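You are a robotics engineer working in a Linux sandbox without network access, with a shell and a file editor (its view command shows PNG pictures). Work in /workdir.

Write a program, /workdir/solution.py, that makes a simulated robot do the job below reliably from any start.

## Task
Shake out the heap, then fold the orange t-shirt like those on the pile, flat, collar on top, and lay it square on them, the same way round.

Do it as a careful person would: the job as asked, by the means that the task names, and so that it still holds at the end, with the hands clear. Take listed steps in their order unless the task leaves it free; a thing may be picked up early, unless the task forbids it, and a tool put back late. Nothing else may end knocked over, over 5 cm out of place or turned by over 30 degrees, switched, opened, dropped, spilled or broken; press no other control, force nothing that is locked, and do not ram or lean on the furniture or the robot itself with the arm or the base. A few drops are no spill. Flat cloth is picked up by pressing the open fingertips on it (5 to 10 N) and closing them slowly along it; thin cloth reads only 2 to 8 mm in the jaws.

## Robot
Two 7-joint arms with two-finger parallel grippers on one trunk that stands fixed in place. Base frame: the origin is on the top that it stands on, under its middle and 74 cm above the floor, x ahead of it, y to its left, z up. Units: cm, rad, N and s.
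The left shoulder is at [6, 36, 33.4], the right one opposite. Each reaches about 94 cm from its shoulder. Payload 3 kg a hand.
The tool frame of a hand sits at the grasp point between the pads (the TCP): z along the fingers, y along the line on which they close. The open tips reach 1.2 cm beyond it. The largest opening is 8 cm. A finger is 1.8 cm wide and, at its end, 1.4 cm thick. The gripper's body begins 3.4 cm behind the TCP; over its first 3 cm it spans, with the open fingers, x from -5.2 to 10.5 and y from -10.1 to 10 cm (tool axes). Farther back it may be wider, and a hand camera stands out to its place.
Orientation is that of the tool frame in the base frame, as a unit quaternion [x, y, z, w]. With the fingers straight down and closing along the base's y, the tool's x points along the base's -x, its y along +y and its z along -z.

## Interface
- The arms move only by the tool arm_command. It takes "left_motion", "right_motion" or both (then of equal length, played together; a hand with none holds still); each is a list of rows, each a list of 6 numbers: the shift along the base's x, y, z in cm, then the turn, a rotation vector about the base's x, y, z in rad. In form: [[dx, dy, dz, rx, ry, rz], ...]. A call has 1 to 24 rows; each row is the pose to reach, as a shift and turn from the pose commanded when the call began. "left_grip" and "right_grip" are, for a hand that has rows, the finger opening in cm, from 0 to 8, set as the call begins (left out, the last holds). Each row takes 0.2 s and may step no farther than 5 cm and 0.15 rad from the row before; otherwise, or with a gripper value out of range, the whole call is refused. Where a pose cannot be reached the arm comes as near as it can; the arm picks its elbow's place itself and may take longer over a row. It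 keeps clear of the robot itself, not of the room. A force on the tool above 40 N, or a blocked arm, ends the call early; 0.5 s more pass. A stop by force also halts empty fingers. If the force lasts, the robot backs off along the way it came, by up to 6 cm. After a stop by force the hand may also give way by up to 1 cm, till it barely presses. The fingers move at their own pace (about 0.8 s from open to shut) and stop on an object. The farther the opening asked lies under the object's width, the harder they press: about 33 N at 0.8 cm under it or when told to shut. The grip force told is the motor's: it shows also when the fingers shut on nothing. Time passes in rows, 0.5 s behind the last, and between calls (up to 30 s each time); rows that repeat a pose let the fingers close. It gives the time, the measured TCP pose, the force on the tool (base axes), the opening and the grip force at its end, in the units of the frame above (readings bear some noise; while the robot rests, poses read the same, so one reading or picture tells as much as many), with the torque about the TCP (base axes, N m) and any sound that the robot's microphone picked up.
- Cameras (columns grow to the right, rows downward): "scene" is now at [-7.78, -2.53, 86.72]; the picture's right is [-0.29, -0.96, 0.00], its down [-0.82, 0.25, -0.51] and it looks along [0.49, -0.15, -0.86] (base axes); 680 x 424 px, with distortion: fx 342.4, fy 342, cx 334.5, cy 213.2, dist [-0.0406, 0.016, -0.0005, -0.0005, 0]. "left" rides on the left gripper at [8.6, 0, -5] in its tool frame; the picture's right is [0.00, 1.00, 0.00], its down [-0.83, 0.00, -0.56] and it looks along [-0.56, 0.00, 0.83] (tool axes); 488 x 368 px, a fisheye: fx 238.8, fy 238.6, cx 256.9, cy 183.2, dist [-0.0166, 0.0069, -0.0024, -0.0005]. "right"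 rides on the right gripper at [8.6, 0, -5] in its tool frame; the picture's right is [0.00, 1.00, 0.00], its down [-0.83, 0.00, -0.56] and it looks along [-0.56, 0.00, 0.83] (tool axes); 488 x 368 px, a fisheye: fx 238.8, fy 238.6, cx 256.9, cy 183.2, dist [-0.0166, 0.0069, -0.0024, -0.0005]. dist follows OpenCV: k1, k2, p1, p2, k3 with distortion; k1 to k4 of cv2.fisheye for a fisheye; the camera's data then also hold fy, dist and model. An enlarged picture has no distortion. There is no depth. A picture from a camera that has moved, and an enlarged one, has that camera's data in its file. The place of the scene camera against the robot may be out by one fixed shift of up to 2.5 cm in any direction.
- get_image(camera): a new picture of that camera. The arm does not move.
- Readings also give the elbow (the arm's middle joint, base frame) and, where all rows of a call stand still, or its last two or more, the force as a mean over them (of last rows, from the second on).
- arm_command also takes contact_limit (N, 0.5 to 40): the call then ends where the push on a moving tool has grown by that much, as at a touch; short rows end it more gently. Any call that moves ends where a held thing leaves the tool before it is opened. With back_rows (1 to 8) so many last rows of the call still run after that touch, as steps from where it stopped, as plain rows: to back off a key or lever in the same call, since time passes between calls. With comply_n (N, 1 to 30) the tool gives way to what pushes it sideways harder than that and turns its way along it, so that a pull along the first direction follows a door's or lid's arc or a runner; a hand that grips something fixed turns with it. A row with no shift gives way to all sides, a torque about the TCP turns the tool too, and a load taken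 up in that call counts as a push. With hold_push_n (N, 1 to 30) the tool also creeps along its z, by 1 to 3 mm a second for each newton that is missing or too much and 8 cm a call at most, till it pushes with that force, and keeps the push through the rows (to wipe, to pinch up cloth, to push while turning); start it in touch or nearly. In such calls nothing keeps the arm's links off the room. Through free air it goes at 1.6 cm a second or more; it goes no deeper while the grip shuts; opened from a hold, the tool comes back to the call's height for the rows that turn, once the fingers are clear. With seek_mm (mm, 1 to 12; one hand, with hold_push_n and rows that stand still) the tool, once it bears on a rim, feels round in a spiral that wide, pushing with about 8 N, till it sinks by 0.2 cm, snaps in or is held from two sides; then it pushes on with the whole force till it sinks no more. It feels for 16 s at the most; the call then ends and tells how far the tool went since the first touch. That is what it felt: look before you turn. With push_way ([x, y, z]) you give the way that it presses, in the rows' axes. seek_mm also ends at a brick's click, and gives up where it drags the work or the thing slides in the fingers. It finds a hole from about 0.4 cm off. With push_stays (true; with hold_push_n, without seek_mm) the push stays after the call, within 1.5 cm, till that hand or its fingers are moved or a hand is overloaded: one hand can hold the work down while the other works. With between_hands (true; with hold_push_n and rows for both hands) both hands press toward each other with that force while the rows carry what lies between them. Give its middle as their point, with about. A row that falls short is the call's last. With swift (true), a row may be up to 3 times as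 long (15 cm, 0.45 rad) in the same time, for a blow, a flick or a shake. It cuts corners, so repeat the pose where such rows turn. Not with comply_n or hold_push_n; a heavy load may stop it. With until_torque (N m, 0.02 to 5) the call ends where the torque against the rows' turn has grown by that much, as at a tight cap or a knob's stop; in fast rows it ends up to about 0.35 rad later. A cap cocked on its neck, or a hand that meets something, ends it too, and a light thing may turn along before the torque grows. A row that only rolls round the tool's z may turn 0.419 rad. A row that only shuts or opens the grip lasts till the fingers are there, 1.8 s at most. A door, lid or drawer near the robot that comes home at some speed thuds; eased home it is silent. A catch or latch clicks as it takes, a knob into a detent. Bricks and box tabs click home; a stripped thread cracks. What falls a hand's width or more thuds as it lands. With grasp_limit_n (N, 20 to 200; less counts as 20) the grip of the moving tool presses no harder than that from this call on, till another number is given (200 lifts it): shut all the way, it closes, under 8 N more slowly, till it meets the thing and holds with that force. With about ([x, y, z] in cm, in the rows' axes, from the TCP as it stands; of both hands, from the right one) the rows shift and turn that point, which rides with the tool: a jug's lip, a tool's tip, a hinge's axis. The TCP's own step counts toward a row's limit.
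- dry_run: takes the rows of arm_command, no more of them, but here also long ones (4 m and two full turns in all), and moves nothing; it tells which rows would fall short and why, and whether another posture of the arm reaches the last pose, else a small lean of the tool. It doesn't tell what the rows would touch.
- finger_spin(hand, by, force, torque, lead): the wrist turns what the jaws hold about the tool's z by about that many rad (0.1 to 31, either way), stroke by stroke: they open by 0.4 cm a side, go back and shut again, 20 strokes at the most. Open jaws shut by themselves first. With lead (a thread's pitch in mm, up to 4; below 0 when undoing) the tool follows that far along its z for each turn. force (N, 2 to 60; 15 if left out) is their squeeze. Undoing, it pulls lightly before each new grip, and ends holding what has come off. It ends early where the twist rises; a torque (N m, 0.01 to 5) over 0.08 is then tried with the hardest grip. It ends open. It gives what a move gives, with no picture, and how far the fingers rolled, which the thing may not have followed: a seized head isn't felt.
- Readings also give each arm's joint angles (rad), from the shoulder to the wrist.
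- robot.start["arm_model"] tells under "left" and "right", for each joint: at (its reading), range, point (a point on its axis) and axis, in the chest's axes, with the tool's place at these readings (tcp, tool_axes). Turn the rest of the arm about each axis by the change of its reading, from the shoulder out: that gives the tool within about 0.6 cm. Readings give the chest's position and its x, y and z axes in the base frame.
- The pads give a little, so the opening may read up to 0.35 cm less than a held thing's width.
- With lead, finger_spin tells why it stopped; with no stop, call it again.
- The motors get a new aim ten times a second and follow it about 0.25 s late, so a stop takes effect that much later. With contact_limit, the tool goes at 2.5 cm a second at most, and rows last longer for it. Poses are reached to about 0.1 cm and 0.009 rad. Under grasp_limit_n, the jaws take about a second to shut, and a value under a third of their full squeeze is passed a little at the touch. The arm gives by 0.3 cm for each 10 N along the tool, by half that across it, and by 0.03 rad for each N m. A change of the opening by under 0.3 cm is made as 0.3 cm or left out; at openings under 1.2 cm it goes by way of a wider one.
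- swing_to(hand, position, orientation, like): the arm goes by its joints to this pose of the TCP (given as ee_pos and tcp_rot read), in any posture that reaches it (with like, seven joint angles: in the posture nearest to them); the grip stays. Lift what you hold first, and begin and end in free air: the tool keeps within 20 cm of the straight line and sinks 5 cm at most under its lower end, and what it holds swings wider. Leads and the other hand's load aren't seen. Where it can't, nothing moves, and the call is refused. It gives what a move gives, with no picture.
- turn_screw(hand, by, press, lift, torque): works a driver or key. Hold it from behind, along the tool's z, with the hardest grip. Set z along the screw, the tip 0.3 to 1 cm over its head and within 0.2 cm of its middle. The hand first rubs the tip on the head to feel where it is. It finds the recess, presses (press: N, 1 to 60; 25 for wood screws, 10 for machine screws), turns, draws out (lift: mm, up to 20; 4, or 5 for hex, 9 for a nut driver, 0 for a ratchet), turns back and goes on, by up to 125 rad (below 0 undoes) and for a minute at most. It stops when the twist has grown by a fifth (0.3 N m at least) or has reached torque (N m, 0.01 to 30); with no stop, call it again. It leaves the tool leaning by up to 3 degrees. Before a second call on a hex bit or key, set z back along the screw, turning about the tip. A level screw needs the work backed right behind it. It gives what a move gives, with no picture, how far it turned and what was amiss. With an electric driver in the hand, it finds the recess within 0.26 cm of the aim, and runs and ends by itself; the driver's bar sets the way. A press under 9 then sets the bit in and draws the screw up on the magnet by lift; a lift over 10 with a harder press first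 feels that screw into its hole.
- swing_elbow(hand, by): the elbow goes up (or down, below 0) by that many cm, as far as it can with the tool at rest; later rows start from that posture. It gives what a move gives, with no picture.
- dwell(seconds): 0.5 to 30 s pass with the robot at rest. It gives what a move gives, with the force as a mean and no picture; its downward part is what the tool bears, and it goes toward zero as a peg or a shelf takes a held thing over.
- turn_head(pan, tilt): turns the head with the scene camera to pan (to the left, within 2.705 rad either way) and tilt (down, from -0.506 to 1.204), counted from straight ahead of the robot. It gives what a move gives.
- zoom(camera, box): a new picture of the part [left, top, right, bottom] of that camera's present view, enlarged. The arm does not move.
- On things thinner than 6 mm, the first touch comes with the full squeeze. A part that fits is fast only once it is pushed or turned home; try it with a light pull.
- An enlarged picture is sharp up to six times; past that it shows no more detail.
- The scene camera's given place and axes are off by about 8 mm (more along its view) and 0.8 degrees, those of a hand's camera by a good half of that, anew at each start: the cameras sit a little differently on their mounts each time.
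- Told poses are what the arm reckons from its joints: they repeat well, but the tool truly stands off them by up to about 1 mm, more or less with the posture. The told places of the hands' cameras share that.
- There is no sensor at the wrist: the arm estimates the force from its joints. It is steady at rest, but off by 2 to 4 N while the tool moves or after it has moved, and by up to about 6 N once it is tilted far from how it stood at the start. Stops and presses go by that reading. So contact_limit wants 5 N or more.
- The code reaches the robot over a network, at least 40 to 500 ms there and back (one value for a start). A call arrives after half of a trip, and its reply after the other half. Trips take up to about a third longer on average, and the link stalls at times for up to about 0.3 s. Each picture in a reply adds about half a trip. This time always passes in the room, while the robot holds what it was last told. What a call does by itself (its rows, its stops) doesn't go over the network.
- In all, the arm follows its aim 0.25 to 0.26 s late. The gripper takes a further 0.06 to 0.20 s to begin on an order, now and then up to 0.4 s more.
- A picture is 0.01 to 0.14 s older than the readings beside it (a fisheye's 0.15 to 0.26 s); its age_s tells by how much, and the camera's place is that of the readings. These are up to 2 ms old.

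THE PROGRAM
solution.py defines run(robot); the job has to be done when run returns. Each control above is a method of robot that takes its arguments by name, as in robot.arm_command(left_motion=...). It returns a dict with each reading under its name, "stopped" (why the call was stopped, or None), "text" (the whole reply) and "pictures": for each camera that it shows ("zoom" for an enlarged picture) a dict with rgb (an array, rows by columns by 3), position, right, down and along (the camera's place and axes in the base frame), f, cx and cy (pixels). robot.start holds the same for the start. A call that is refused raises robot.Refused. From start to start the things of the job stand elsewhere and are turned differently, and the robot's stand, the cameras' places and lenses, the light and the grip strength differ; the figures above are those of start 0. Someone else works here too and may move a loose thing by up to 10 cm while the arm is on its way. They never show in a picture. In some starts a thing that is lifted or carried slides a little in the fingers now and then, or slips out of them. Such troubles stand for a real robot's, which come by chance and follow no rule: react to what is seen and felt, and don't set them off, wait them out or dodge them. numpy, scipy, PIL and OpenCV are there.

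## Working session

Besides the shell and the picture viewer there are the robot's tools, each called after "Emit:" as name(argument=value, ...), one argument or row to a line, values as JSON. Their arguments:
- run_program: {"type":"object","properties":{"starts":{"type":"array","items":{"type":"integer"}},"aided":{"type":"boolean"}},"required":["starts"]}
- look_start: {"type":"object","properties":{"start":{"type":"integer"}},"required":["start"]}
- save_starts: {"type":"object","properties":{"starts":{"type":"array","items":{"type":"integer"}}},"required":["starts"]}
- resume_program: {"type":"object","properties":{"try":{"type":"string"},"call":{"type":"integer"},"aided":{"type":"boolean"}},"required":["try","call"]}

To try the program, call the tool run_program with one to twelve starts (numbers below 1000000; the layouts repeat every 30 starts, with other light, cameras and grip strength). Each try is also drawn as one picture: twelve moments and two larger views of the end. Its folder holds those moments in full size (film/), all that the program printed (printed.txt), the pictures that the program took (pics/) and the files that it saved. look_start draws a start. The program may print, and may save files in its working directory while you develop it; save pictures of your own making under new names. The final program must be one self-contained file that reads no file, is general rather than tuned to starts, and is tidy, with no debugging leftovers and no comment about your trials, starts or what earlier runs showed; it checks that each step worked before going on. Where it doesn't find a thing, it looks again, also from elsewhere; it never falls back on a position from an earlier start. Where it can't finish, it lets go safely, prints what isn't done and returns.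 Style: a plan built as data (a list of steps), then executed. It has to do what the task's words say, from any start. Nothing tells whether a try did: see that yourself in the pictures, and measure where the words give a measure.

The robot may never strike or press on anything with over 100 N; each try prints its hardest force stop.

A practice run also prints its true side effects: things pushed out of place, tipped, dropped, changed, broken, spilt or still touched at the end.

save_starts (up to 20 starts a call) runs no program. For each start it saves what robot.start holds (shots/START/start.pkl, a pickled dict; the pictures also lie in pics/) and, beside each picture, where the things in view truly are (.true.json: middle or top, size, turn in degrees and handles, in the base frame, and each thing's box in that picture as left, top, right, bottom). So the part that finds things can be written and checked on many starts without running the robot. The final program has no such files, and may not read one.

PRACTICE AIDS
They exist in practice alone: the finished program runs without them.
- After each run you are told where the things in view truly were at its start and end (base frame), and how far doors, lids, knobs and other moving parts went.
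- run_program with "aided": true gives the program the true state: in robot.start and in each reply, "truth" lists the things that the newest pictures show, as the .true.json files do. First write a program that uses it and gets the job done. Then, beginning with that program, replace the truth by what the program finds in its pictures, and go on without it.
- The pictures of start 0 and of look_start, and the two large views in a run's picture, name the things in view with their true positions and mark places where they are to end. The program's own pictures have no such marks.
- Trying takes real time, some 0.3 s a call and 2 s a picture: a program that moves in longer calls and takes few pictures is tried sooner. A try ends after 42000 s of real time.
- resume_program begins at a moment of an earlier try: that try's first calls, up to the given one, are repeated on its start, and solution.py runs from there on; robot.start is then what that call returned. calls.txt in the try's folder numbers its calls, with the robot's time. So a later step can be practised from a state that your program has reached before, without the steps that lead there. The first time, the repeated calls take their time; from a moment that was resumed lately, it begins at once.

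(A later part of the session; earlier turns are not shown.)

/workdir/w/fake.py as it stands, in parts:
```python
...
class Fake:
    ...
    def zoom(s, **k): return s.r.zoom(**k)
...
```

```bash
cd /workdir; python3 - <<'E'
import cv2,glob,numpy as np,json
ims=[]
for s in (12,13,14,17,18):
    f=sorted(glob.glob(f'runs/018_start{s}/pics/*zoom.png'))[-1]
    im=cv2.imread(f); h,w=im.shape[:2]; im=im[int(h*.05):int(h*.95),int(w*.15):int(w*.85)]; ims.append(cv2.resize(im,(400,420)))
r2=[]
for s in (12,13,14,17,18):
    fs=sorted(glob.glob(f'runs/018_start{s}/d*_pile.png')); f=fs[-1]
    im=cv2.imread(f)[130:430,70:390]; r2.append(cv2.resize(im,(400,375)))
r3=[]
for s in (12,13,14,17,18):
    fs=sorted(glob.glob(f'runs/018_start{s}/d*_pile.png')); f=fs[-2]
    im=cv2.imread(f)[130:430,70:390]; r3.append(cv2.resize(im,(400,375)))
cv2.imwrite('/tmp/a.png',np.vstack([np.hstack(ims),np.hstack(r2),np.hstack(r3)]))
E
for s in 12 13 14 17 18; do grep "^pile\|^FINAL\|^FAR" runs/018_start$s/log.txt | tail -4 | cut -c1-700; done
```

```text
FAR {'left': ([12.2, 1.4], 8.2), 'right': ([20.0, 33.2], 9.7)} [ 42.9 -10.8] -94.0 [-0.029  8.569]
pile [30.3 36.7] 4.75 18.1 x 21.0 way -9 print 28.9 fill 1.01 jut [0.2 0.8]
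pile [29.8 36.2] 7.75 17.9 x 22.0 way -10 print 31.3 fill 1.01 jut [1.  0.8]
FINAL {'name': 'orange t-shirt', 'centre': [30.6, 36.9, 6.3], 'corners': [[42.2, 42.8, 6.3], [20.3, 47.3, 5.3], [17.5, 30.7, 5.2], [38.8, 27.4, 7.5]], 'top_z': 8.5, 'own_corners': [[22.0, 31.8, 5.6], [24.0, 42.2, 5.4], [25.3, 44.7, 6.3], [27.0, 42.3, 7.4]], 'lies_open': 0.29, 'neck': [18.3, 38.6, 4.1]} {'folded orange t-shirt': {'name': 'folded orange t-shirt', 'centre': [30.2, 37.3, 3.9], 'size': [18.9, 22.9, 2.1], 'yaw': 81.0, 'tilt': 0, 'foot_top_z': [2.9, 5.0]}, 'shirt board': {'name': 'shirt board', 'centre': [29.6, 36.9, 0.4], 'size': [25.0, 29.0, 0.8], 'yaw': 80.0, 'tilt': 0, 'foot_top_z': [0.0, 0.8]}}
FAR {'left': ([12.4, 1.0], 7.8), 'right': ([20.2, 33.5], 9.5)} [ 43.3 -11.5] -93.0 [-0.041  9.572]
pile [33.3 32.9] 4.25 18.2 x 21.5 way 3 print 22.8 fill 1.01 jut [0.3 0.9]
pile [34.  32.8] 7.75 17.2 x 22.4 way 5 print 21.2 fill 1.01 jut [0.7 1. ]
FINAL {'name': 'orange t-shirt', 'centre': [34.7, 33.0, 6.5], 'corners': [[45.1, 25.7, 7.1], [43.7, 41.8, 7.3], [22.2, 40.0, 5.6], [24.3, 23.2, 5.6]], 'top_z': 8.9, 'own_corners': [[26.4, 27.0, 5.3], [26.7, 36.1, 6.2], [28.0, 37.9, 6.1], [32.1, 36.2, 7.9]], 'lies_open': 0.26, 'neck': [23.1, 31.0, 5.1]} {'folded orange t-shirt': {'name': 'folded orange t-shirt', 'centre': [31.8, 32.3, 1.8], 'size': [18.9, 22.9, 2.1], 'yaw': 91.0, 'tilt': 0, 'foot_top_z': [0.6, 3.0]}, 'shirt board': {'name': 'shirt board', 'centre': [32.5, 32.4, 0.4], 'size': [25.0, 29.0, 0.8], 'yaw': 92.0, 'tilt': 0, 'foot_top_z': [0.0, 0.8]}}
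FAR {'left': ([12.2, 1.3], 7.7), 'right': ([19.7, 33.2], 9.5)} [ 43.4 -11.2] -95.0 [-0.046  9.8  ]
pile [39.7 35. ] 3.5 18.3 x 21.6 way -3 print 25.3 fill 1.01 jut [0.3 0.9]
pile [40.  34.7] 6.75 18.5 x 22.0 way -5 print 23.4 fill 1.00 jut [1. 1.]
FINAL {'name': 'orange t-shirt', 'centre': [40.5, 35.6, 6.4], 'corners': [[50.9, 42.0, 6.9], [29.9, 45.2, 5.9], [28.5, 28.7, 5.3], [49.1, 26.0, 6.5]], 'top_z': 8.8, 'own_corners': [[31.5, 30.3, 5.1], [32.0, 40.2, 5.4], [35.5, 42.2, 7.4], [40.0, 40.3, 7.6]], 'lies_open': 0.28, 'neck': [29.1, 37.5, 5.1]} {'folded orange t-shirt': {'name': 'folded orange t-shirt', 'centre': [37.9, 35.3, 1.8], 'size': [18.9, 22.9, 2.1], 'yaw': 84.0, 'tilt': 0, 'foot_top_z': [0.6, 3.0]}, 'shirt board': {'name': 'shirt board', 'centre': [38.4, 34.9, 0.4], 'size': [25.0, 29.0, 0.8], 'yaw': 85.0, 'tilt': 0, 'foot_top_z': [0.0, 0.8]}}
FAR {'left': ([12.4, 1.1], 7.7), 'right': ([19.8, 33.3], 9.6)} [ 43.7 -14.7] -95.0 [-0.052  9.26 ]
pile [30.2 27. ] 4.25 18.0 x 21.4 way -10 print 26.6 fill 1.01 jut [0.3 0.8]
pile [30.9 27.4] 8.0 17.3 x 21.3 way -11 print 22.2 fill 1.01 jut [1. 1.]
FINAL {'name': 'orange t-shirt', 'centre': [31.0, 27.0, 6.5], 'corners': [[42.5, 32.2, 7.2], [21.4, 36.3, 5.5], [18.6, 20.2, 6.1], [39.2, 17.6, 6.7]], 'top_z': 8.9, 'own_corners': [[21.3, 24.6, 5.4], [23.9, 32.0, 5.7], [27.0, 33.0, 7.3], [28.5, 32.7, 7.7]], 'lies_open': 0.27, 'neck': [20.2, 27.7, 5.1]} {'folded orange t-shirt': {'name': 'folded orange t-shirt', 'centre': [28.7, 26.8, 1.8], 'size': [18.9, 22.9, 2.1], 'yaw': 77.0, 'tilt': 0, 'foot_top_z': [0.6, 3.0]}, 'shirt board': {'name': 'shirt board', 'centre': [29.1, 26.2, 0.4], 'size': [25.0, 29.0, 0.8], 'yaw': 79.0, 'tilt': 0, 'foot_top_z': [0.0, 0.8]}}
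FAR {'left': ([12.3, 1.1], 7.5), 'right': ([20.1, 33.5], 9.2)} [ 43.2 -11. ] -94.0 [-0.039 10.081]
pile [33.6 33.5] 4.0 18.2 x 21.3 way 13 print 23.5 fill 1.01 jut [0.3 0.8]
pile [33.4 33.5] 7.25 18.3 x 22.0 way 15 print 24.4 fill 1.01 jut [0.8 0.8]
FINAL {'name': 'orange t-shirt', 'centre': [33.8, 33.8, 6.4], 'corners': [[45.5, 27.8, 7.0], [41.1, 43.7, 6.7], [20.4, 39.6, 6.2], [25.5, 22.6, 6.2]], 'top_z': 8.4, 'own_corners': [[27.5, 27.4, 5.4], [25.0, 37.4, 6.4], [26.4, 38.1, 7.2], [31.7, 36.7, 7.1]], 'lies_open': 0.28, 'neck': [22.5, 31.0, 5.1]} {'folded orange t-shirt': {'name': 'folded orange t-shirt', 'centre': [32.2, 32.2, 1.8], 'size': [18.9, 22.9, 2.1], 'yaw': 101.0, 'tilt': 0, 'foot_top_z': [0.6, 3.0]}, 'shirt board': {'name': 'shirt board', 'centre': [32.8, 32.9, 0.4], 'size': [25.0, 29.0, 0.8], 'yaw': 102.0, 'tilt': 0, 'foot_top_z': [0.0, 0.8]}}
```

View /tmp/a.png

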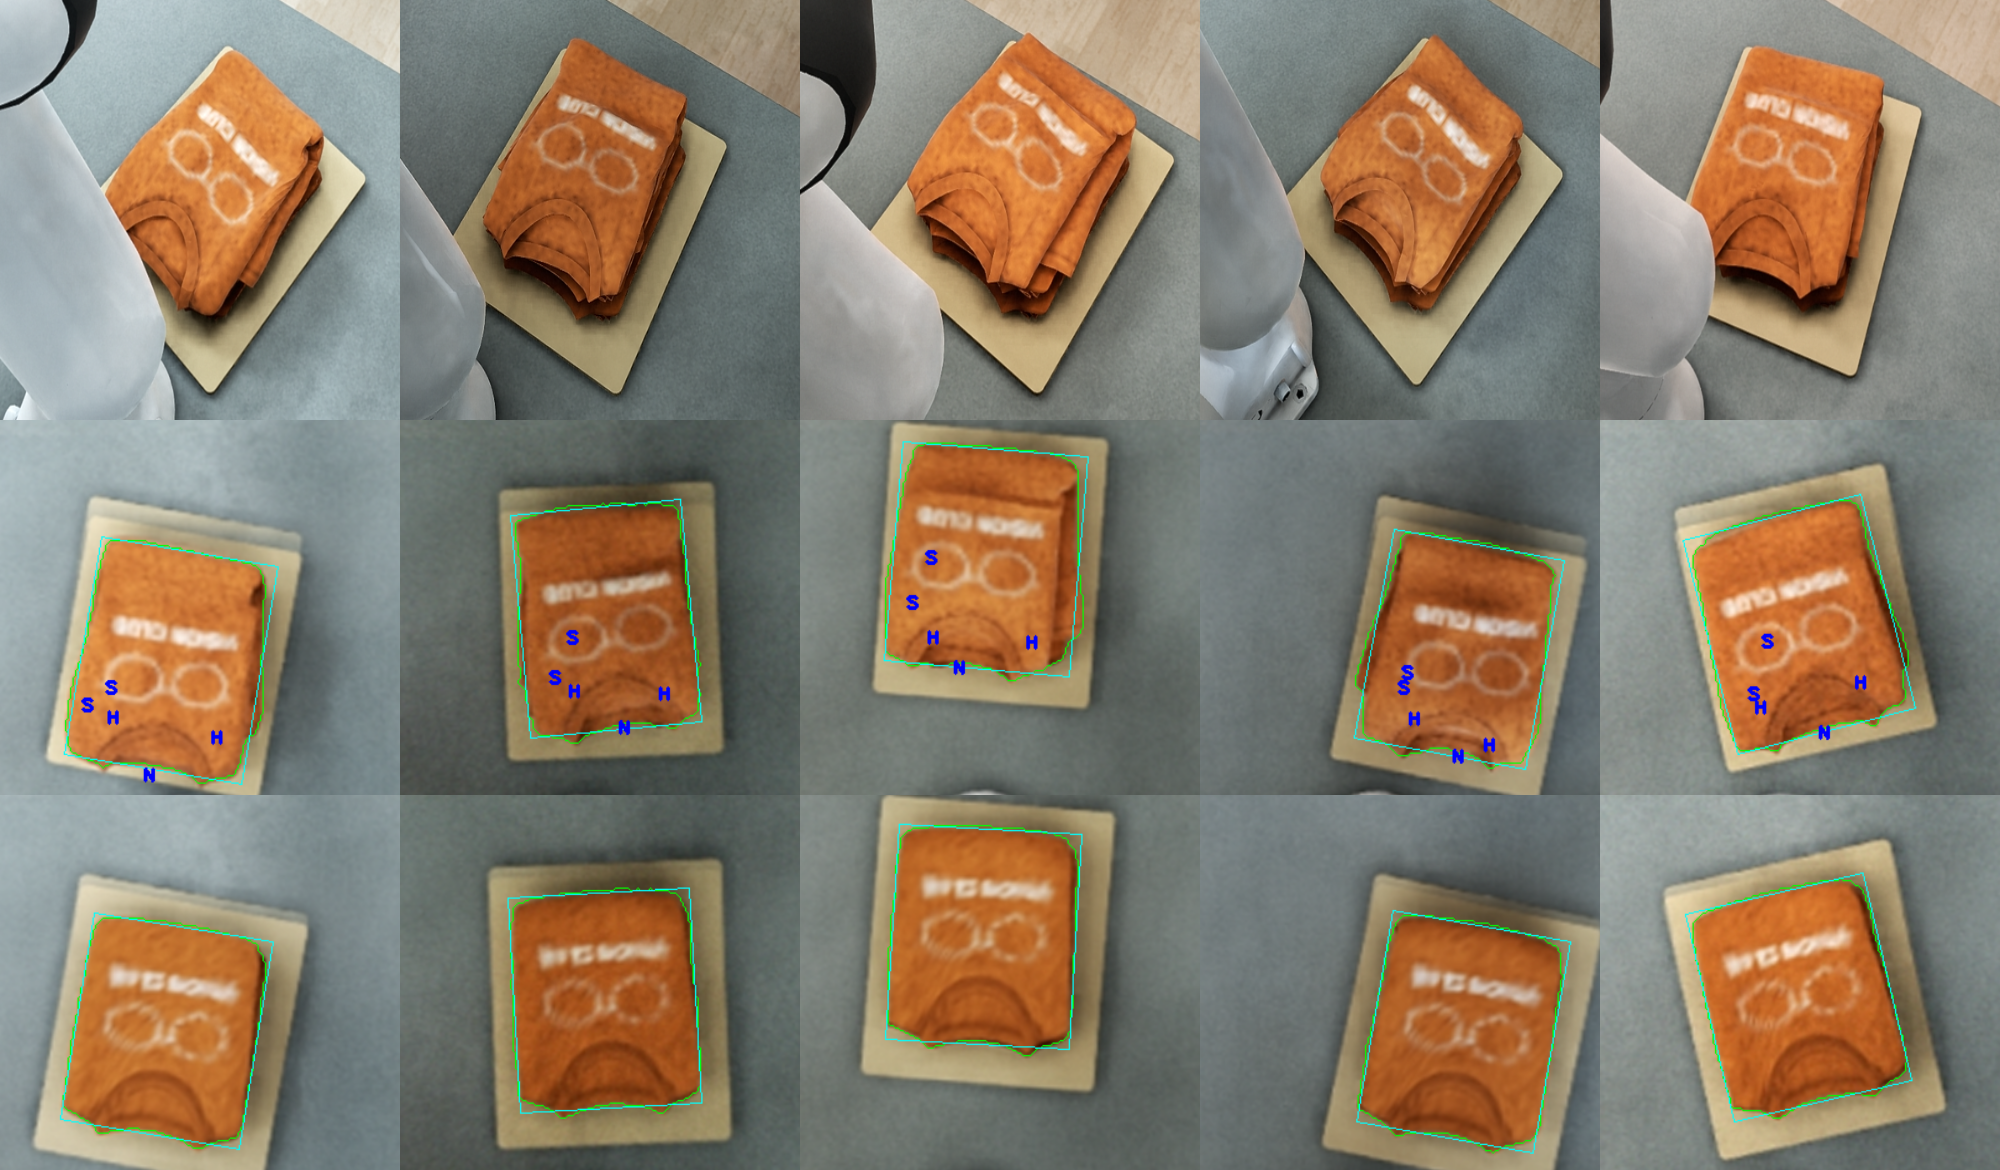

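```bash
cd /workdir; for s in 15 21 23; do echo "== $s"; grep -A40 "STEP lay it on" runs/018_start$s/log.txt | grep -v "show\|aim\|    T " | sed -n '/^pile/,/TROUBLE/p' | cut -c1-330 | tail -9; done; echo; echo GOOD; for s in 12 13 14 17 18; do grep -A60 "STEP lay it on" runs/018_start$s/log.txt | grep -A2 "^PINCH" | grep -v "   T " | cut -c1-230 | head -2; done
```

```text
== 15
  t=214.7 l (49.9 4.1 14.8) w3.95 F(-3 1 1) e18 q(0.8 0.3 -0.2 2.2 0.1 0.6 -2.5) r (36.0 -20.1 14.8) w4.03 F(-2 -2 1) e6 q(0.5 -0.2 -0.0 2.9 -0.0 0.5 0.5) 6s {'SWING': 'right'} 
  t=216.1 l (50.0 -9.2 11.8) w4.45 F(-3 0 -1) e25 q(0.8 0.7 -0.0 1.7 0.3 1.1 -2.6) r (35.9 -9.4 11.8) w4.52 F(1 0 2) e13 q(0.4 0.0 0.3 2.8 -0.6 0.2 1.3) 4s {'left_grip': 4.5, 'right_grip': 4.5} 
  t=218.9 l (50.1 -9.4 2.8) w4.45 F(-4 -0 0) e28 q(0.6 0.8 0.2 1.8 0.1 0.7 -2.5) r (35.9 -10.5 2.8) w4.52 F(-1 1 1) e22 q(0.5 0.3 0.1 2.6 -1.3 0.2 1.9) 26s  
  t=220.5 l (49.9 -9.6 1.7) w4.48 F(-5 2 9) e29 q(0.6 0.8 0.2 1.8 0.1 0.7 -2.5) r (36.0 -10.5 2.3) w4.52 F(0 0 4) e22 q(0.5 0.4 0.1 2.6 -1.3 0.2 1.9) 49s {'hold_push_n': 7} 
  t=226.2 l (50.0 -9.6 1.7) w0.65 F(-4 -0 8) e29 q(0.6 0.8 0.2 1.8 0.1 0.7 -2.5) r (36.0 -10.5 2.2) w0.68 F(-0 -2 7) e22 q(0.5 0.4 0.1 2.6 -1.3 0.2 1.9) 242s {'left_grip': 0.0, 'right_grip': 0.0, 'hold_push_n': 7} 
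PINCH {'left': ([50.1, -9.5], 1.5, -179, 12, 0.65), 'right': ([35.9, -10.5], 1.5, 1, 12, 0.68)}
  t=230.6 l (46.3 -14.6 32.0) w0.65 F(-3 2 -0) e24 q(0.2 0.5 0.8 1.6 -0.2 1.3 -1.9) r (33.9 -16.5 32.2) w0.68 F(-1 2 -1) e-6 q(0.7 -0.7 -0.0 2.8 -0.1 0.9 0.5) 175s  stopped in row 16 (left hand): the arm was blocked (arm near the other arm); the commanded pose is now the measured one
  OFF {'left': [42.0, 5.0, 32.0, -96.0, 0.0, -9.0], 'right': [42.0, -6.0, 32.0, 84.0, -0.0, 9.0]} ['right hand out of reach, approached as far as the arm can: row 16 (row 16: the arm would meet the other arm; short by 0.9 cm and 0.087 rad)']
TROUBLE stopped in row 16 (left hand): the arm was blocked (arm near the other arm); the commanded pose is now the measured one
== 21
  t=343.8 l (48.2 4.4 14.8) w3.97 F(1 -1 2) e18 q(0.8 0.2 -0.2 2.3 0.1 0.6 -2.5) r (35.1 -20.3 14.8) w4.00 F(1 -0 2) e6 q(0.5 -0.3 0.0 2.9 0.0 0.5 0.4) 5s {'SWING': 'right'} 
  t=345.0 l (48.8 -9.1 11.9) w4.50 F(4 2 0) e24 q(0.8 0.6 -0.0 1.7 0.3 1.1 -2.5) r (34.7 -9.7 11.9) w4.50 F(-0 -1 2) e12 q(0.3 -0.0 0.4 2.8 -0.6 0.2 1.2) 4s {'left_grip': 4.5, 'right_grip': 4.5} 
  t=348.7 l (48.8 -9.4 2.7) w4.50 F(2 0 1) e29 q(0.5 0.8 0.3 1.8 0.0 0.7 -2.4) r (34.6 -10.6 2.7) w4.50 F(0 -1 1) e22 q(0.4 0.3 0.2 2.6 -1.4 0.2 1.9) 52s  
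  t=350.3 l (48.7 -9.4 1.9) w4.50 F(3 0 2) e29 q(0.5 0.8 0.3 1.8 0.0 0.6 -2.4) r (34.7 -10.7 2.1) w4.50 F(2 -0 3) e23 q(0.4 0.4 0.2 2.6 -1.5 0.2 2.0) 56s {'hold_push_n': 7} 
  t=352.6 l (48.6 -9.5 1.9) w0.68 F(2 1 5) e29 q(0.5 0.8 0.3 1.8 0.0 0.6 -2.4) r (34.7 -10.7 2.1) w0.74 F(-1 -2 7) e23 q(0.4 0.4 0.2 2.6 -1.5 0.2 2.0) 108s {'left_grip': 0.0, 'right_grip': 0.0, 'hold_push_n': 7} 
PINCH {'left': ([48.8, -9.5], 1.5, -177, 12, 0.68), 'right': ([34.7, -10.7], 1.5, 3, 12, 0.74)}
  t=356.8 l (46.4 -13.1 32.6) w0.65 F(1 0 1) e20 q(0.5 0.3 0.4 1.6 0.0 1.3 -2.0) r (34.2 -16.1 32.8) w0.68 F(2 0 0) e-6 q(0.7 -0.7 -0.0 2.8 -0.1 0.9 0.4) 169s  stopped in row 17 (left hand): the arm was blocked (arm near the other arm); the commanded pose is now the measured one
  OFF {'left': [42.0, 7.0, 33.0, -100.0, -1.0, -9.0], 'right': [41.0, -6.0, 33.0, 80.0, 1.0, 9.0]} ['right hand out of reach, approached as far as the arm can: row 17 (row 17: the arm would meet the other arm; short by 1.1 cm and 0.087 rad)']
TROUBLE stopped in row 17 (left hand): the arm was blocked (arm near the other arm); the commanded pose is now the measured one
== 23
  t=495.3 l (50.0 -9.4 2.8) w4.51 F(0 -0 0) e28 q(0.6 0.8 0.2 1.8 0.1 0.7 -2.5) r (35.9 -11.0 2.8) w4.51 F(1 0 2) e22 q(0.5 0.3 0.1 2.6 -1.3 0.2 1.9) 17s  
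  t=497.0 l (49.9 -9.6 1.7) w4.51 F(1 0 6) e28 q(0.6 0.8 0.2 1.8 0.1 0.7 -2.5) r (36.0 -11.0 2.2) w4.51 F(-2 0 3) e22 q(0.5 0.4 0.1 2.6 -1.4 0.2 1.9) 32s {'hold_push_n': 7} 
  t=498.9 l (49.8 -9.7 1.7) w0.79 F(0 -1 8) e29 q(0.6 0.8 0.2 1.8 0.1 0.7 -2.5) r (36.0 -11.0 2.3) w0.88 F(-1 -2 7) e23 q(0.5 0.4 0.1 2.6 -1.4 0.2 1.9) 55s {'left_grip': 0.0, 'right_grip': 0.0, 'hold_push_n': 7} 
PINCH {'left': ([50.1, -9.5], 1.5, -178, 12, 0.79), 'right': ([35.9, -11.0], 1.5, 2, 12, 0.88)}
  t=503.5 l (45.9 -11.7 31.3) w0.77 F(2 -3 -0) e20 q(0.4 0.3 0.5 1.7 -0.0 1.2 -1.9) r (34.7 -15.6 31.5) w0.79 F(-2 -0 0) e-4 q(0.7 -0.7 -0.1 2.8 -0.1 0.9 0.4) 170s  
  OFF {'left': [42.0, 7.0, 32.0, -95.0, -0.0, -9.0], 'right': [42.0, -5.0, 32.0, 85.0, 0.0, 9.0]} ['right hand out of reach, approached as far as the arm can: row 15 (row 15: the arm would meet the other arm; short by 0.3 cm and 0.035 rad)']
  t=504.2 l (45.9 -11.7 31.2) w0.77 F(2 -3 0) e20 q(0.4 0.3 0.5 1.7 -0.0 1.2 -1.9) r (34.7 -15.6 31.5) w0.79 F(-2 -0 0) e-4 q(0.7 -0.7 -0.1 2.8 -0.1 0.9 0.4) 41s  stopped in row 1 (left hand): the arm was blocked (arm near the other arm); the commanded pose is now the measured one
  OFF {'left': [41.0, 11.0, 32.0, -82.0, 2.0, -11.0], 'right': [43.0, -3.0, 32.0, 98.0, -2.0, 11.0]} ['right hand out of reach, approached as far as the arm can: row 1 (row 1: the arm would meet the other arm; short by 0.7 cm and 0.07 rad)']
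TROUBLE stopped in row 1 (left hand): the arm was blocked (arm near the other arm); the commanded pose is now the measured one

GOOD
PINCH {'left': ([49.4, -8.7], 1.5, -177, 12, 0.62), 'right': ([35.2, -9.7], 1.5, 3, 12, 0.56)}
  t=285.4 l (43.1 11.4 32.9) w0.62 F(-0 -3 0) e2 q(0.2 -0.4 0.4 2.5 0.4 1.0 -1.4) r (40.8 -3.3 33.2) w0.53 F(-0 -0 1) e9 q(1.3 -0.3 -0.6 2.4 -0.1 0.8 -0.6) 252s  
PINCH {'left': ([48.9, -9.7], 1.5, -178, 12, 0.7), 'right': ([34.8, -10.7], 1.5, 2, 12, 0.78)}
  t=199.0 l (45.9 -11.1 32.5) w0.66 F(0 -2 -1) e18 q(0.6 0.3 0.3 1.7 0.1 1.2 -1.9) r (34.4 -15.9 32.7) w0.74 F(0 -2 -1) e-5 q(0.7 -0.7 -0.0 2.8 -0.1 0.9 0.4) 169s  
PINCH {'left': ([49.6, -9.7], 1.5, -179, 12, 0.69), 'right': ([35.4, -9.7], 1.5, 1, 12, 0.71)}
  t=382.9 l (42.1 11.4 31.0) w0.64 F(0 -3 -1) e-0 q(-0.1 -0.4 0.6 2.5 0.5 1.0 -1.5) r (41.7 -3.2 31.4) w0.67 F(-0 1 1) e8 q(1.1 -0.2 -0.4 2.4 0.1 0.8 -0.8) 208s  
PINCH {'left': ([49.8, -9.5], 1.5, -180, 12, 0.73), 'right': ([35.6, -9.7], 1.5, 0, 12, 0.76)}
  t=392.6 l (46.0 -9.9 32.8) w0.70 F(0 1 -1) e18 q(0.5 0.2 0.4 1.8 0.1 1.2 -1.9) r (34.6 -14.1 33.1) w0.73 F(-0 -4 1) e-4 q(0.7 -0.7 -0.1 2.7 -0.1 0.9 0.4) 147s  
PINCH {'left': ([48.5, -8.5], 1.5, -177, 12, 0.5), 'right': ([34.4, -10.0], 1.5, 3, 12, 0.76)}
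  t=482.2 l (41.0 7.1 31.5) w0.50 F(-1 -1 -0) e-1 q(-0.2 -0.4 0.8 2.5 0.5 1.0 -1.3) r (42.2 -5.2 31.9) w0.72 F(-1 -0 1) e8 q(1.0 -0.3 -0.3 2.4 0.1 0.9 -0.9) 204s  
```

```bash
cd /workdir; for s in 16 17 23; do echo "== $s"; grep -B7 "^TROUBLE stopped in row [12] " runs/018_start$s/log.txt | grep -v "show\|    T " | cut -c1-330 | head -16; done; echo FORCE; grep -h -B2 "force" runs/018_start{17,20,23}/log.txt | grep -v "show\|    T " | grep -B2 -i "above\|over 40\|exceed\|force on" | cut -c1-330 | head -20
```

```text
== 16
options [(3.6, None, 22.3), (3.6, None, 22.3), (3.6, None, 22.3), (2.9, None, 22.3), (2.6, None, 22.3), (2.1, None, 22.3)]
  DRY 19 every row is in reach
  t=182.6 l (49.4 -22.5 17.6) w4.03 F(2 2 1) e31 q(0.3 0.9 0.9 1.4 -0.7 1.2 -1.3) r (26.5 -26.4 16.9) w3.97 F(1 -2 0) e-3 q(0.0 -0.5 0.4 3.0 0.3 1.1 -0.0) 24s {'left_grip': 4.0, 'right_grip': 4.0} 
  OFF {'left': [52.0, -26.0, 14.0, -155.0, 0.0, 0.0], 'right': [25.0, -26.0, 14.0, -0.0, -25.0, -3.0]} ['left hand out of reach, approached as far as the arm can: row 12 (row 12: the arm would meet the other arm; short by 2.2 cm and 0.052 rad)', 'right hand out of reach, approached as far as the arm can: row 12 (row 12: the arm 
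  t=184.8 l (49.8 -22.9 17.2) w4.03 F(1 -0 -0) e35 q(0.2 1.4 1.4 1.3 -1.3 1.5 -1.1) r (26.3 -26.3 16.6) w3.97 F(1 -0 -1) e-3 q(0.0 -0.5 0.4 3.0 0.3 1.1 -0.0) 7s  stopped in row 2 (left hand): the arm was blocked (arm near the other arm); the commanded pose is now the measured one
  OFF {'left': [52.0, -26.0, 14.0, -155.0, 0.0, 0.0], 'right': [25.0, -26.0, 14.0, -0.0, -25.0, -3.0]} ['left hand out of reach, approached as far as the arm can: row 2 (row 2: the arm would meet the other arm; short by 2.0 cm and 0.052 rad)', 'right hand out of reach, approached as far as the arm can: row 2 (row 2: the arm woul
TROUBLE stopped in row 2 (left hand): the arm was blocked (arm near the other arm); the commanded pose is now the measured one
== 17
options [(9.8, 'left', 18.8), (7.6, 'left', 22.3), (1.7, None, 22.3), (1.7, None, 22.3), (0.8, None, 22.3), (0.8, None, 22.3)]
  DRY 21 every row is in reach
  t=161.1 l (51.3 -21.3 18.8) w3.98 F(0 0 0) e30 q(0.3 0.9 0.9 1.4 -1.1 1.3 -1.1) r (28.0 -26.0 17.5) w4.00 F(0 -2 0) e0 q(0.5 -0.5 -0.3 3.0 0.1 1.0 0.4) 25s {'left_grip': 4.0, 'right_grip': 4.0} 
  OFF {'left': [55.0, -26.0, 14.0, -155.0, 18.0, 8.0], 'right': [27.0, -25.0, 14.0, -25.0, -25.0, 7.0]} ['left hand out of reach, approached as far as the arm can: row 14 (row 14: the arm would meet the other arm; short by 2.0 cm and 0.052 rad)']
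  t=162.1 l (51.7 -21.8 18.4) w3.98 F(0 0 0) e30 q(0.4 0.9 0.9 1.4 -1.1 1.3 -1.1) r (28.0 -25.9 17.2) w4.00 F(1 -3 -0) e1 q(0.5 -0.5 -0.2 3.0 0.1 1.0 0.4) 3s  stopped in row 2 (left hand): the arm was blocked (arm near the other arm); the commanded pose is now the measured one
  OFF {'left': [55.0, -26.0, 14.0, -155.0, 18.0, 8.0], 'right': [27.0, -25.0, 14.0, -25.0, -25.0, 7.0]} []
TROUBLE stopped in row 2 (left hand): the arm was blocked (arm near the other arm); the commanded pose is now the measured one
== 23
  t=218.8 l (20.3 12.7 14.0) w4.03 F(-0 -1 -1) e2 q(0.8 -0.4 0.3 3.0 0.2 0.7 0.2) r (46.9 -0.9 14.0) w4.00 F(-1 0 0) e20 q(0.4 0.3 0.3 2.3 -0.1 0.6 -0.8) 16s {'left_grip': 4.0, 'right_grip': 4.0} 
  aim left [0. 0.] 0.13
  aim right [0.2 0. ] 0.06
  t=223.5 l (20.1 12.6 13.9) w4.03 F(0 0 0) e-14 q(0.0 -0.7 1.2 2.9 0.9 1.0 -0.3) r (46.9 -0.8 14.0) w4.00 F(-2 1 0) e20 q(0.4 0.3 0.3 2.3 -0.1 0.6 -0.8) 16s  stopped in row 1 (left hand): the arm was blocked (upper arm on something outside); the commanded pose is now the measured one
  OFF {'left': [20.0, 13.0, 2.0, -38.0, -2.0, 1.0], 'right': [47.0, -1.0, 2.0, 93.0, 0.0, 0.0]} []
TROUBLE stopped in row 1 (left hand): the arm was blocked (upper arm on something outside); the commanded pose is now the measured one
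--
  t=236.1 l (20.3 12.7 14.0) w4.03 F(1 -1 1) e2 q(0.8 -0.4 0.3 3.0 0.2 0.7 0.2) r (46.3 1.7 14.1) w4.00 F(-1 0 1) e20 q(0.6 0.3 0.2 2.2 -0.1 0.6 -1.9) 16s {'left_grip': 4.0, 'right_grip': 4.0} 
  aim left [0. 0.] 0.12
  aim right [-0.5  0.5] 0.12
  t=239.9 l (20.1 12.7 13.7) w4.03 F(-0 1 0) e-15 q(-0.0 -0.8 1.3 2.9 1.0 1.0 -0.3) r (46.4 1.8 14.1) w4.00 F(-3 1 -0) e20 q(0.6 0.3 0.2 2.2 -0.1 0.6 -1.9) 15s  stopped in row 1 (left hand): the arm was blocked; the commanded pose is now the measured one
  OFF {'left': [20.0, 13.0, 2.0, -38.0, -2.0, 1.0], 'right': [46.0, 2.0, 2.0, 155.0, 0.0, 0.0]} []
TROUBLE stopped in row 1 (left hand): the arm was blocked; the commanded pose is now the measured one
--
  t=497.0 l (49.9 -9.6 1.7) w4.51 F(1 0 6) e28 q(0.6 0.8 0.2 1.8 0.1 0.7 -2.5) r (36.0 -11.0 2.2) w4.51 F(-2 0 3) e22 q(0.5 0.4 0.1 2.6 -1.4 0.2 1.9) 32s {'hold_push_n': 7} 
  t=498.9 l (49.8 -9.7 1.7) w0.79 F(0 -1 8) e29 q(0.6 0.8 0.2 1.8 0.1 0.7 -2.5) r (36.0 -11.0 2.3) w0.88 F(-1 -2 7) e23 q(0.5 0.4 0.1 2.6 -1.4 0.2 1.9) 55s {'left_grip': 0.0, 'right_grip': 0.0, 'hold_push_n': 7} 
FORCE
  t=59.2 l (44.0 -0.9 46.0) w0.34 F(-1 1 -1) e10 q(0.8 -0.1 0.0 1.9 0.0 1.4 -0.8) r (44.0 -25.0 46.0) w0.31 F(0 -2 1) e-2 q(0.3 -0.5 -0.0 2.3 0.0 1.4 -1.3) 82s {'SWING': 'right'} 
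  t=61.1 l (44.0 6.5 46.0) w0.34 F(0 0 0) e6 q(0.7 -0.3 -0.0 2.0 -0.0 1.4 -0.9) r (44.0 -32.6 46.0) w0.31 F(1 -2 -0) e-4 q(0.2 -0.6 -0.1 2.3 -0.1 1.4 -1.4) 49s  
  t=64.1 l (44.0 11.2 45.9) w0.34 F(0 -3 0) e4 q(0.7 -0.3 -0.1 2.1 -0.0 1.4 -1.0) r (44.0 -37.1 45.9) w0.31 F(1 2 -0) e-4 q(0.2 -0.6 -0.2 2.3 -0.1 1.4 -1.5) 86s {'contact_limit': 6} stopped in row 6 (left hand): the force on the tool changed by as much as was asked; the commanded pose now lies on the row's line, as far along as 
--
PINCH {'left': ([22.1, 6.0], 2.2, -70, 0, 0.36), 'right': ([32.1, -18.9], 2.2, 110, 0, 0.48)}
  t=96.3 l (44.0 0.5 45.8) w0.36 F(-0 1 -1) e9 q(0.6 -0.1 0.1 1.9 0.0 1.4 -0.8) r (44.0 -26.5 45.9) w0.48 F(-0 -1 -0) e-3 q(0.2 -0.5 0.1 2.3 0.0 1.4 -1.4) 112s  
  t=98.8 l (43.9 3.6 46.0) w0.36 F(1 -3 -1) e7 q(0.6 -0.2 0.1 2.0 0.0 1.4 -0.9) r (44.0 -29.6 46.0) w0.48 F(0 2 -0) e-4 q(0.1 -0.6 0.0 2.3 0.0 1.4 -1.4) 79s {'contact_limit': 6} stopped in row 5 (left hand): the force on the tool changed by as much as was asked; the commanded pose now lies on the row's line, as far along as the 
--
  aim right [-1.  -0.8] 0.27
  t=124.8 l (51.3 1.5 1.8) w3.98 F(1 1 1) e25 q(0.7 0.6 -0.0 2.1 0.1 0.4 -2.1) r (22.0 1.7 1.9) w4.06 F(-0 -4 -1) e15 q(1.0 0.4 0.1 2.6 -0.2 0.1 1.4) 23s  
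  t=127.0 l (51.3 1.5 1.5) w3.98 F(-1 1 1) e26 q(0.7 0.6 -0.0 2.1 0.1 0.4 -2.1) r (22.0 1.7 1.3) w3.95 F(-1 -2 3) e15 q(1.1 0.4 0.1 2.6 -0.2 0.1 1.4) 52s {'hold_push_n': 7} stopped in row 3 (right hand): the force on the tool passed its limit at 53 N (the readings are from after the stop); the commanded pose is now the measured 
--
  t=137.0 l (44.0 -1.0 46.0) w0.36 F(0 2 -0) e9 q(0.6 -0.1 0.1 1.9 0.0 1.4 -0.8) r (44.0 -25.0 46.0) w0.42 F(-1 -3 -0) e-2 q(0.3 -0.5 -0.0 2.3 -0.0 1.4 -1.3) 63s {'SWING': 'right'} 
  t=138.0 l (44.1 1.7 46.0) w0.39 F(0 -0 -1) e8 q(0.6 -0.2 0.1 1.9 0.0 1.4 -0.9) r (43.9 -27.7 46.0) w0.42 F(1 -2 -1) e-3 q(0.3 -0.5 -0.0 2.3 -0.0 1.4 -1.3) 29s  
  t=140.1 l (43.9 3.8 46.0) w0.36 F(-0 -3 -1) e7 q(0.7 -0.2 0.0 2.0 0.0 1.4 -0.9) r (44.0 -29.8 46.0) w0.42 F(0 2 -1) e-3 q(0.3 -0.6 -0.1 2.3 -0.0 1.4 -1.4) 56s {'contact_limit': 6} stopped in row 4 (left hand): the force on the tool changed by as much as was asked; the commanded pose now lies on the row's line, as far along as 
--
PINCH {'left': ([23.9, 1.7], 2.2, -82, 0, 0.42), 'right': ([27.7, -28.5], 2.7, 58, -20, 0.36)}
  t=190.9 l (43.9 2.3 45.7) w0.42 F(-0 0 0) e8 q(0.7 -0.2 0.1 1.9 0.0 1.4 -0.9) r (44.0 -28.3 45.9) w0.34 F(-0 -1 -1) e-0 q(0.7 -0.6 -0.4 2.3 -0.2 1.4 -1.2) 155s  
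  t=192.9 l (44.0 4.2 45.9) w0.42 F(0 -3 -1) e7 q(0.6 -0.2 0.0 2.0 0.0 1.4 -0.9) r (43.9 -30.2 45.9) w0.34 F(0 1 0) e-1 q(0.7 -0.6 -0.4 2.3 -0.2 1.4 -1.2) 46s {'contact_limit': 6} stopped in row 3 (left hand): the force on the tool changed by as much as was asked; the commanded pose now lies on the row's line, as far along as th
--
```

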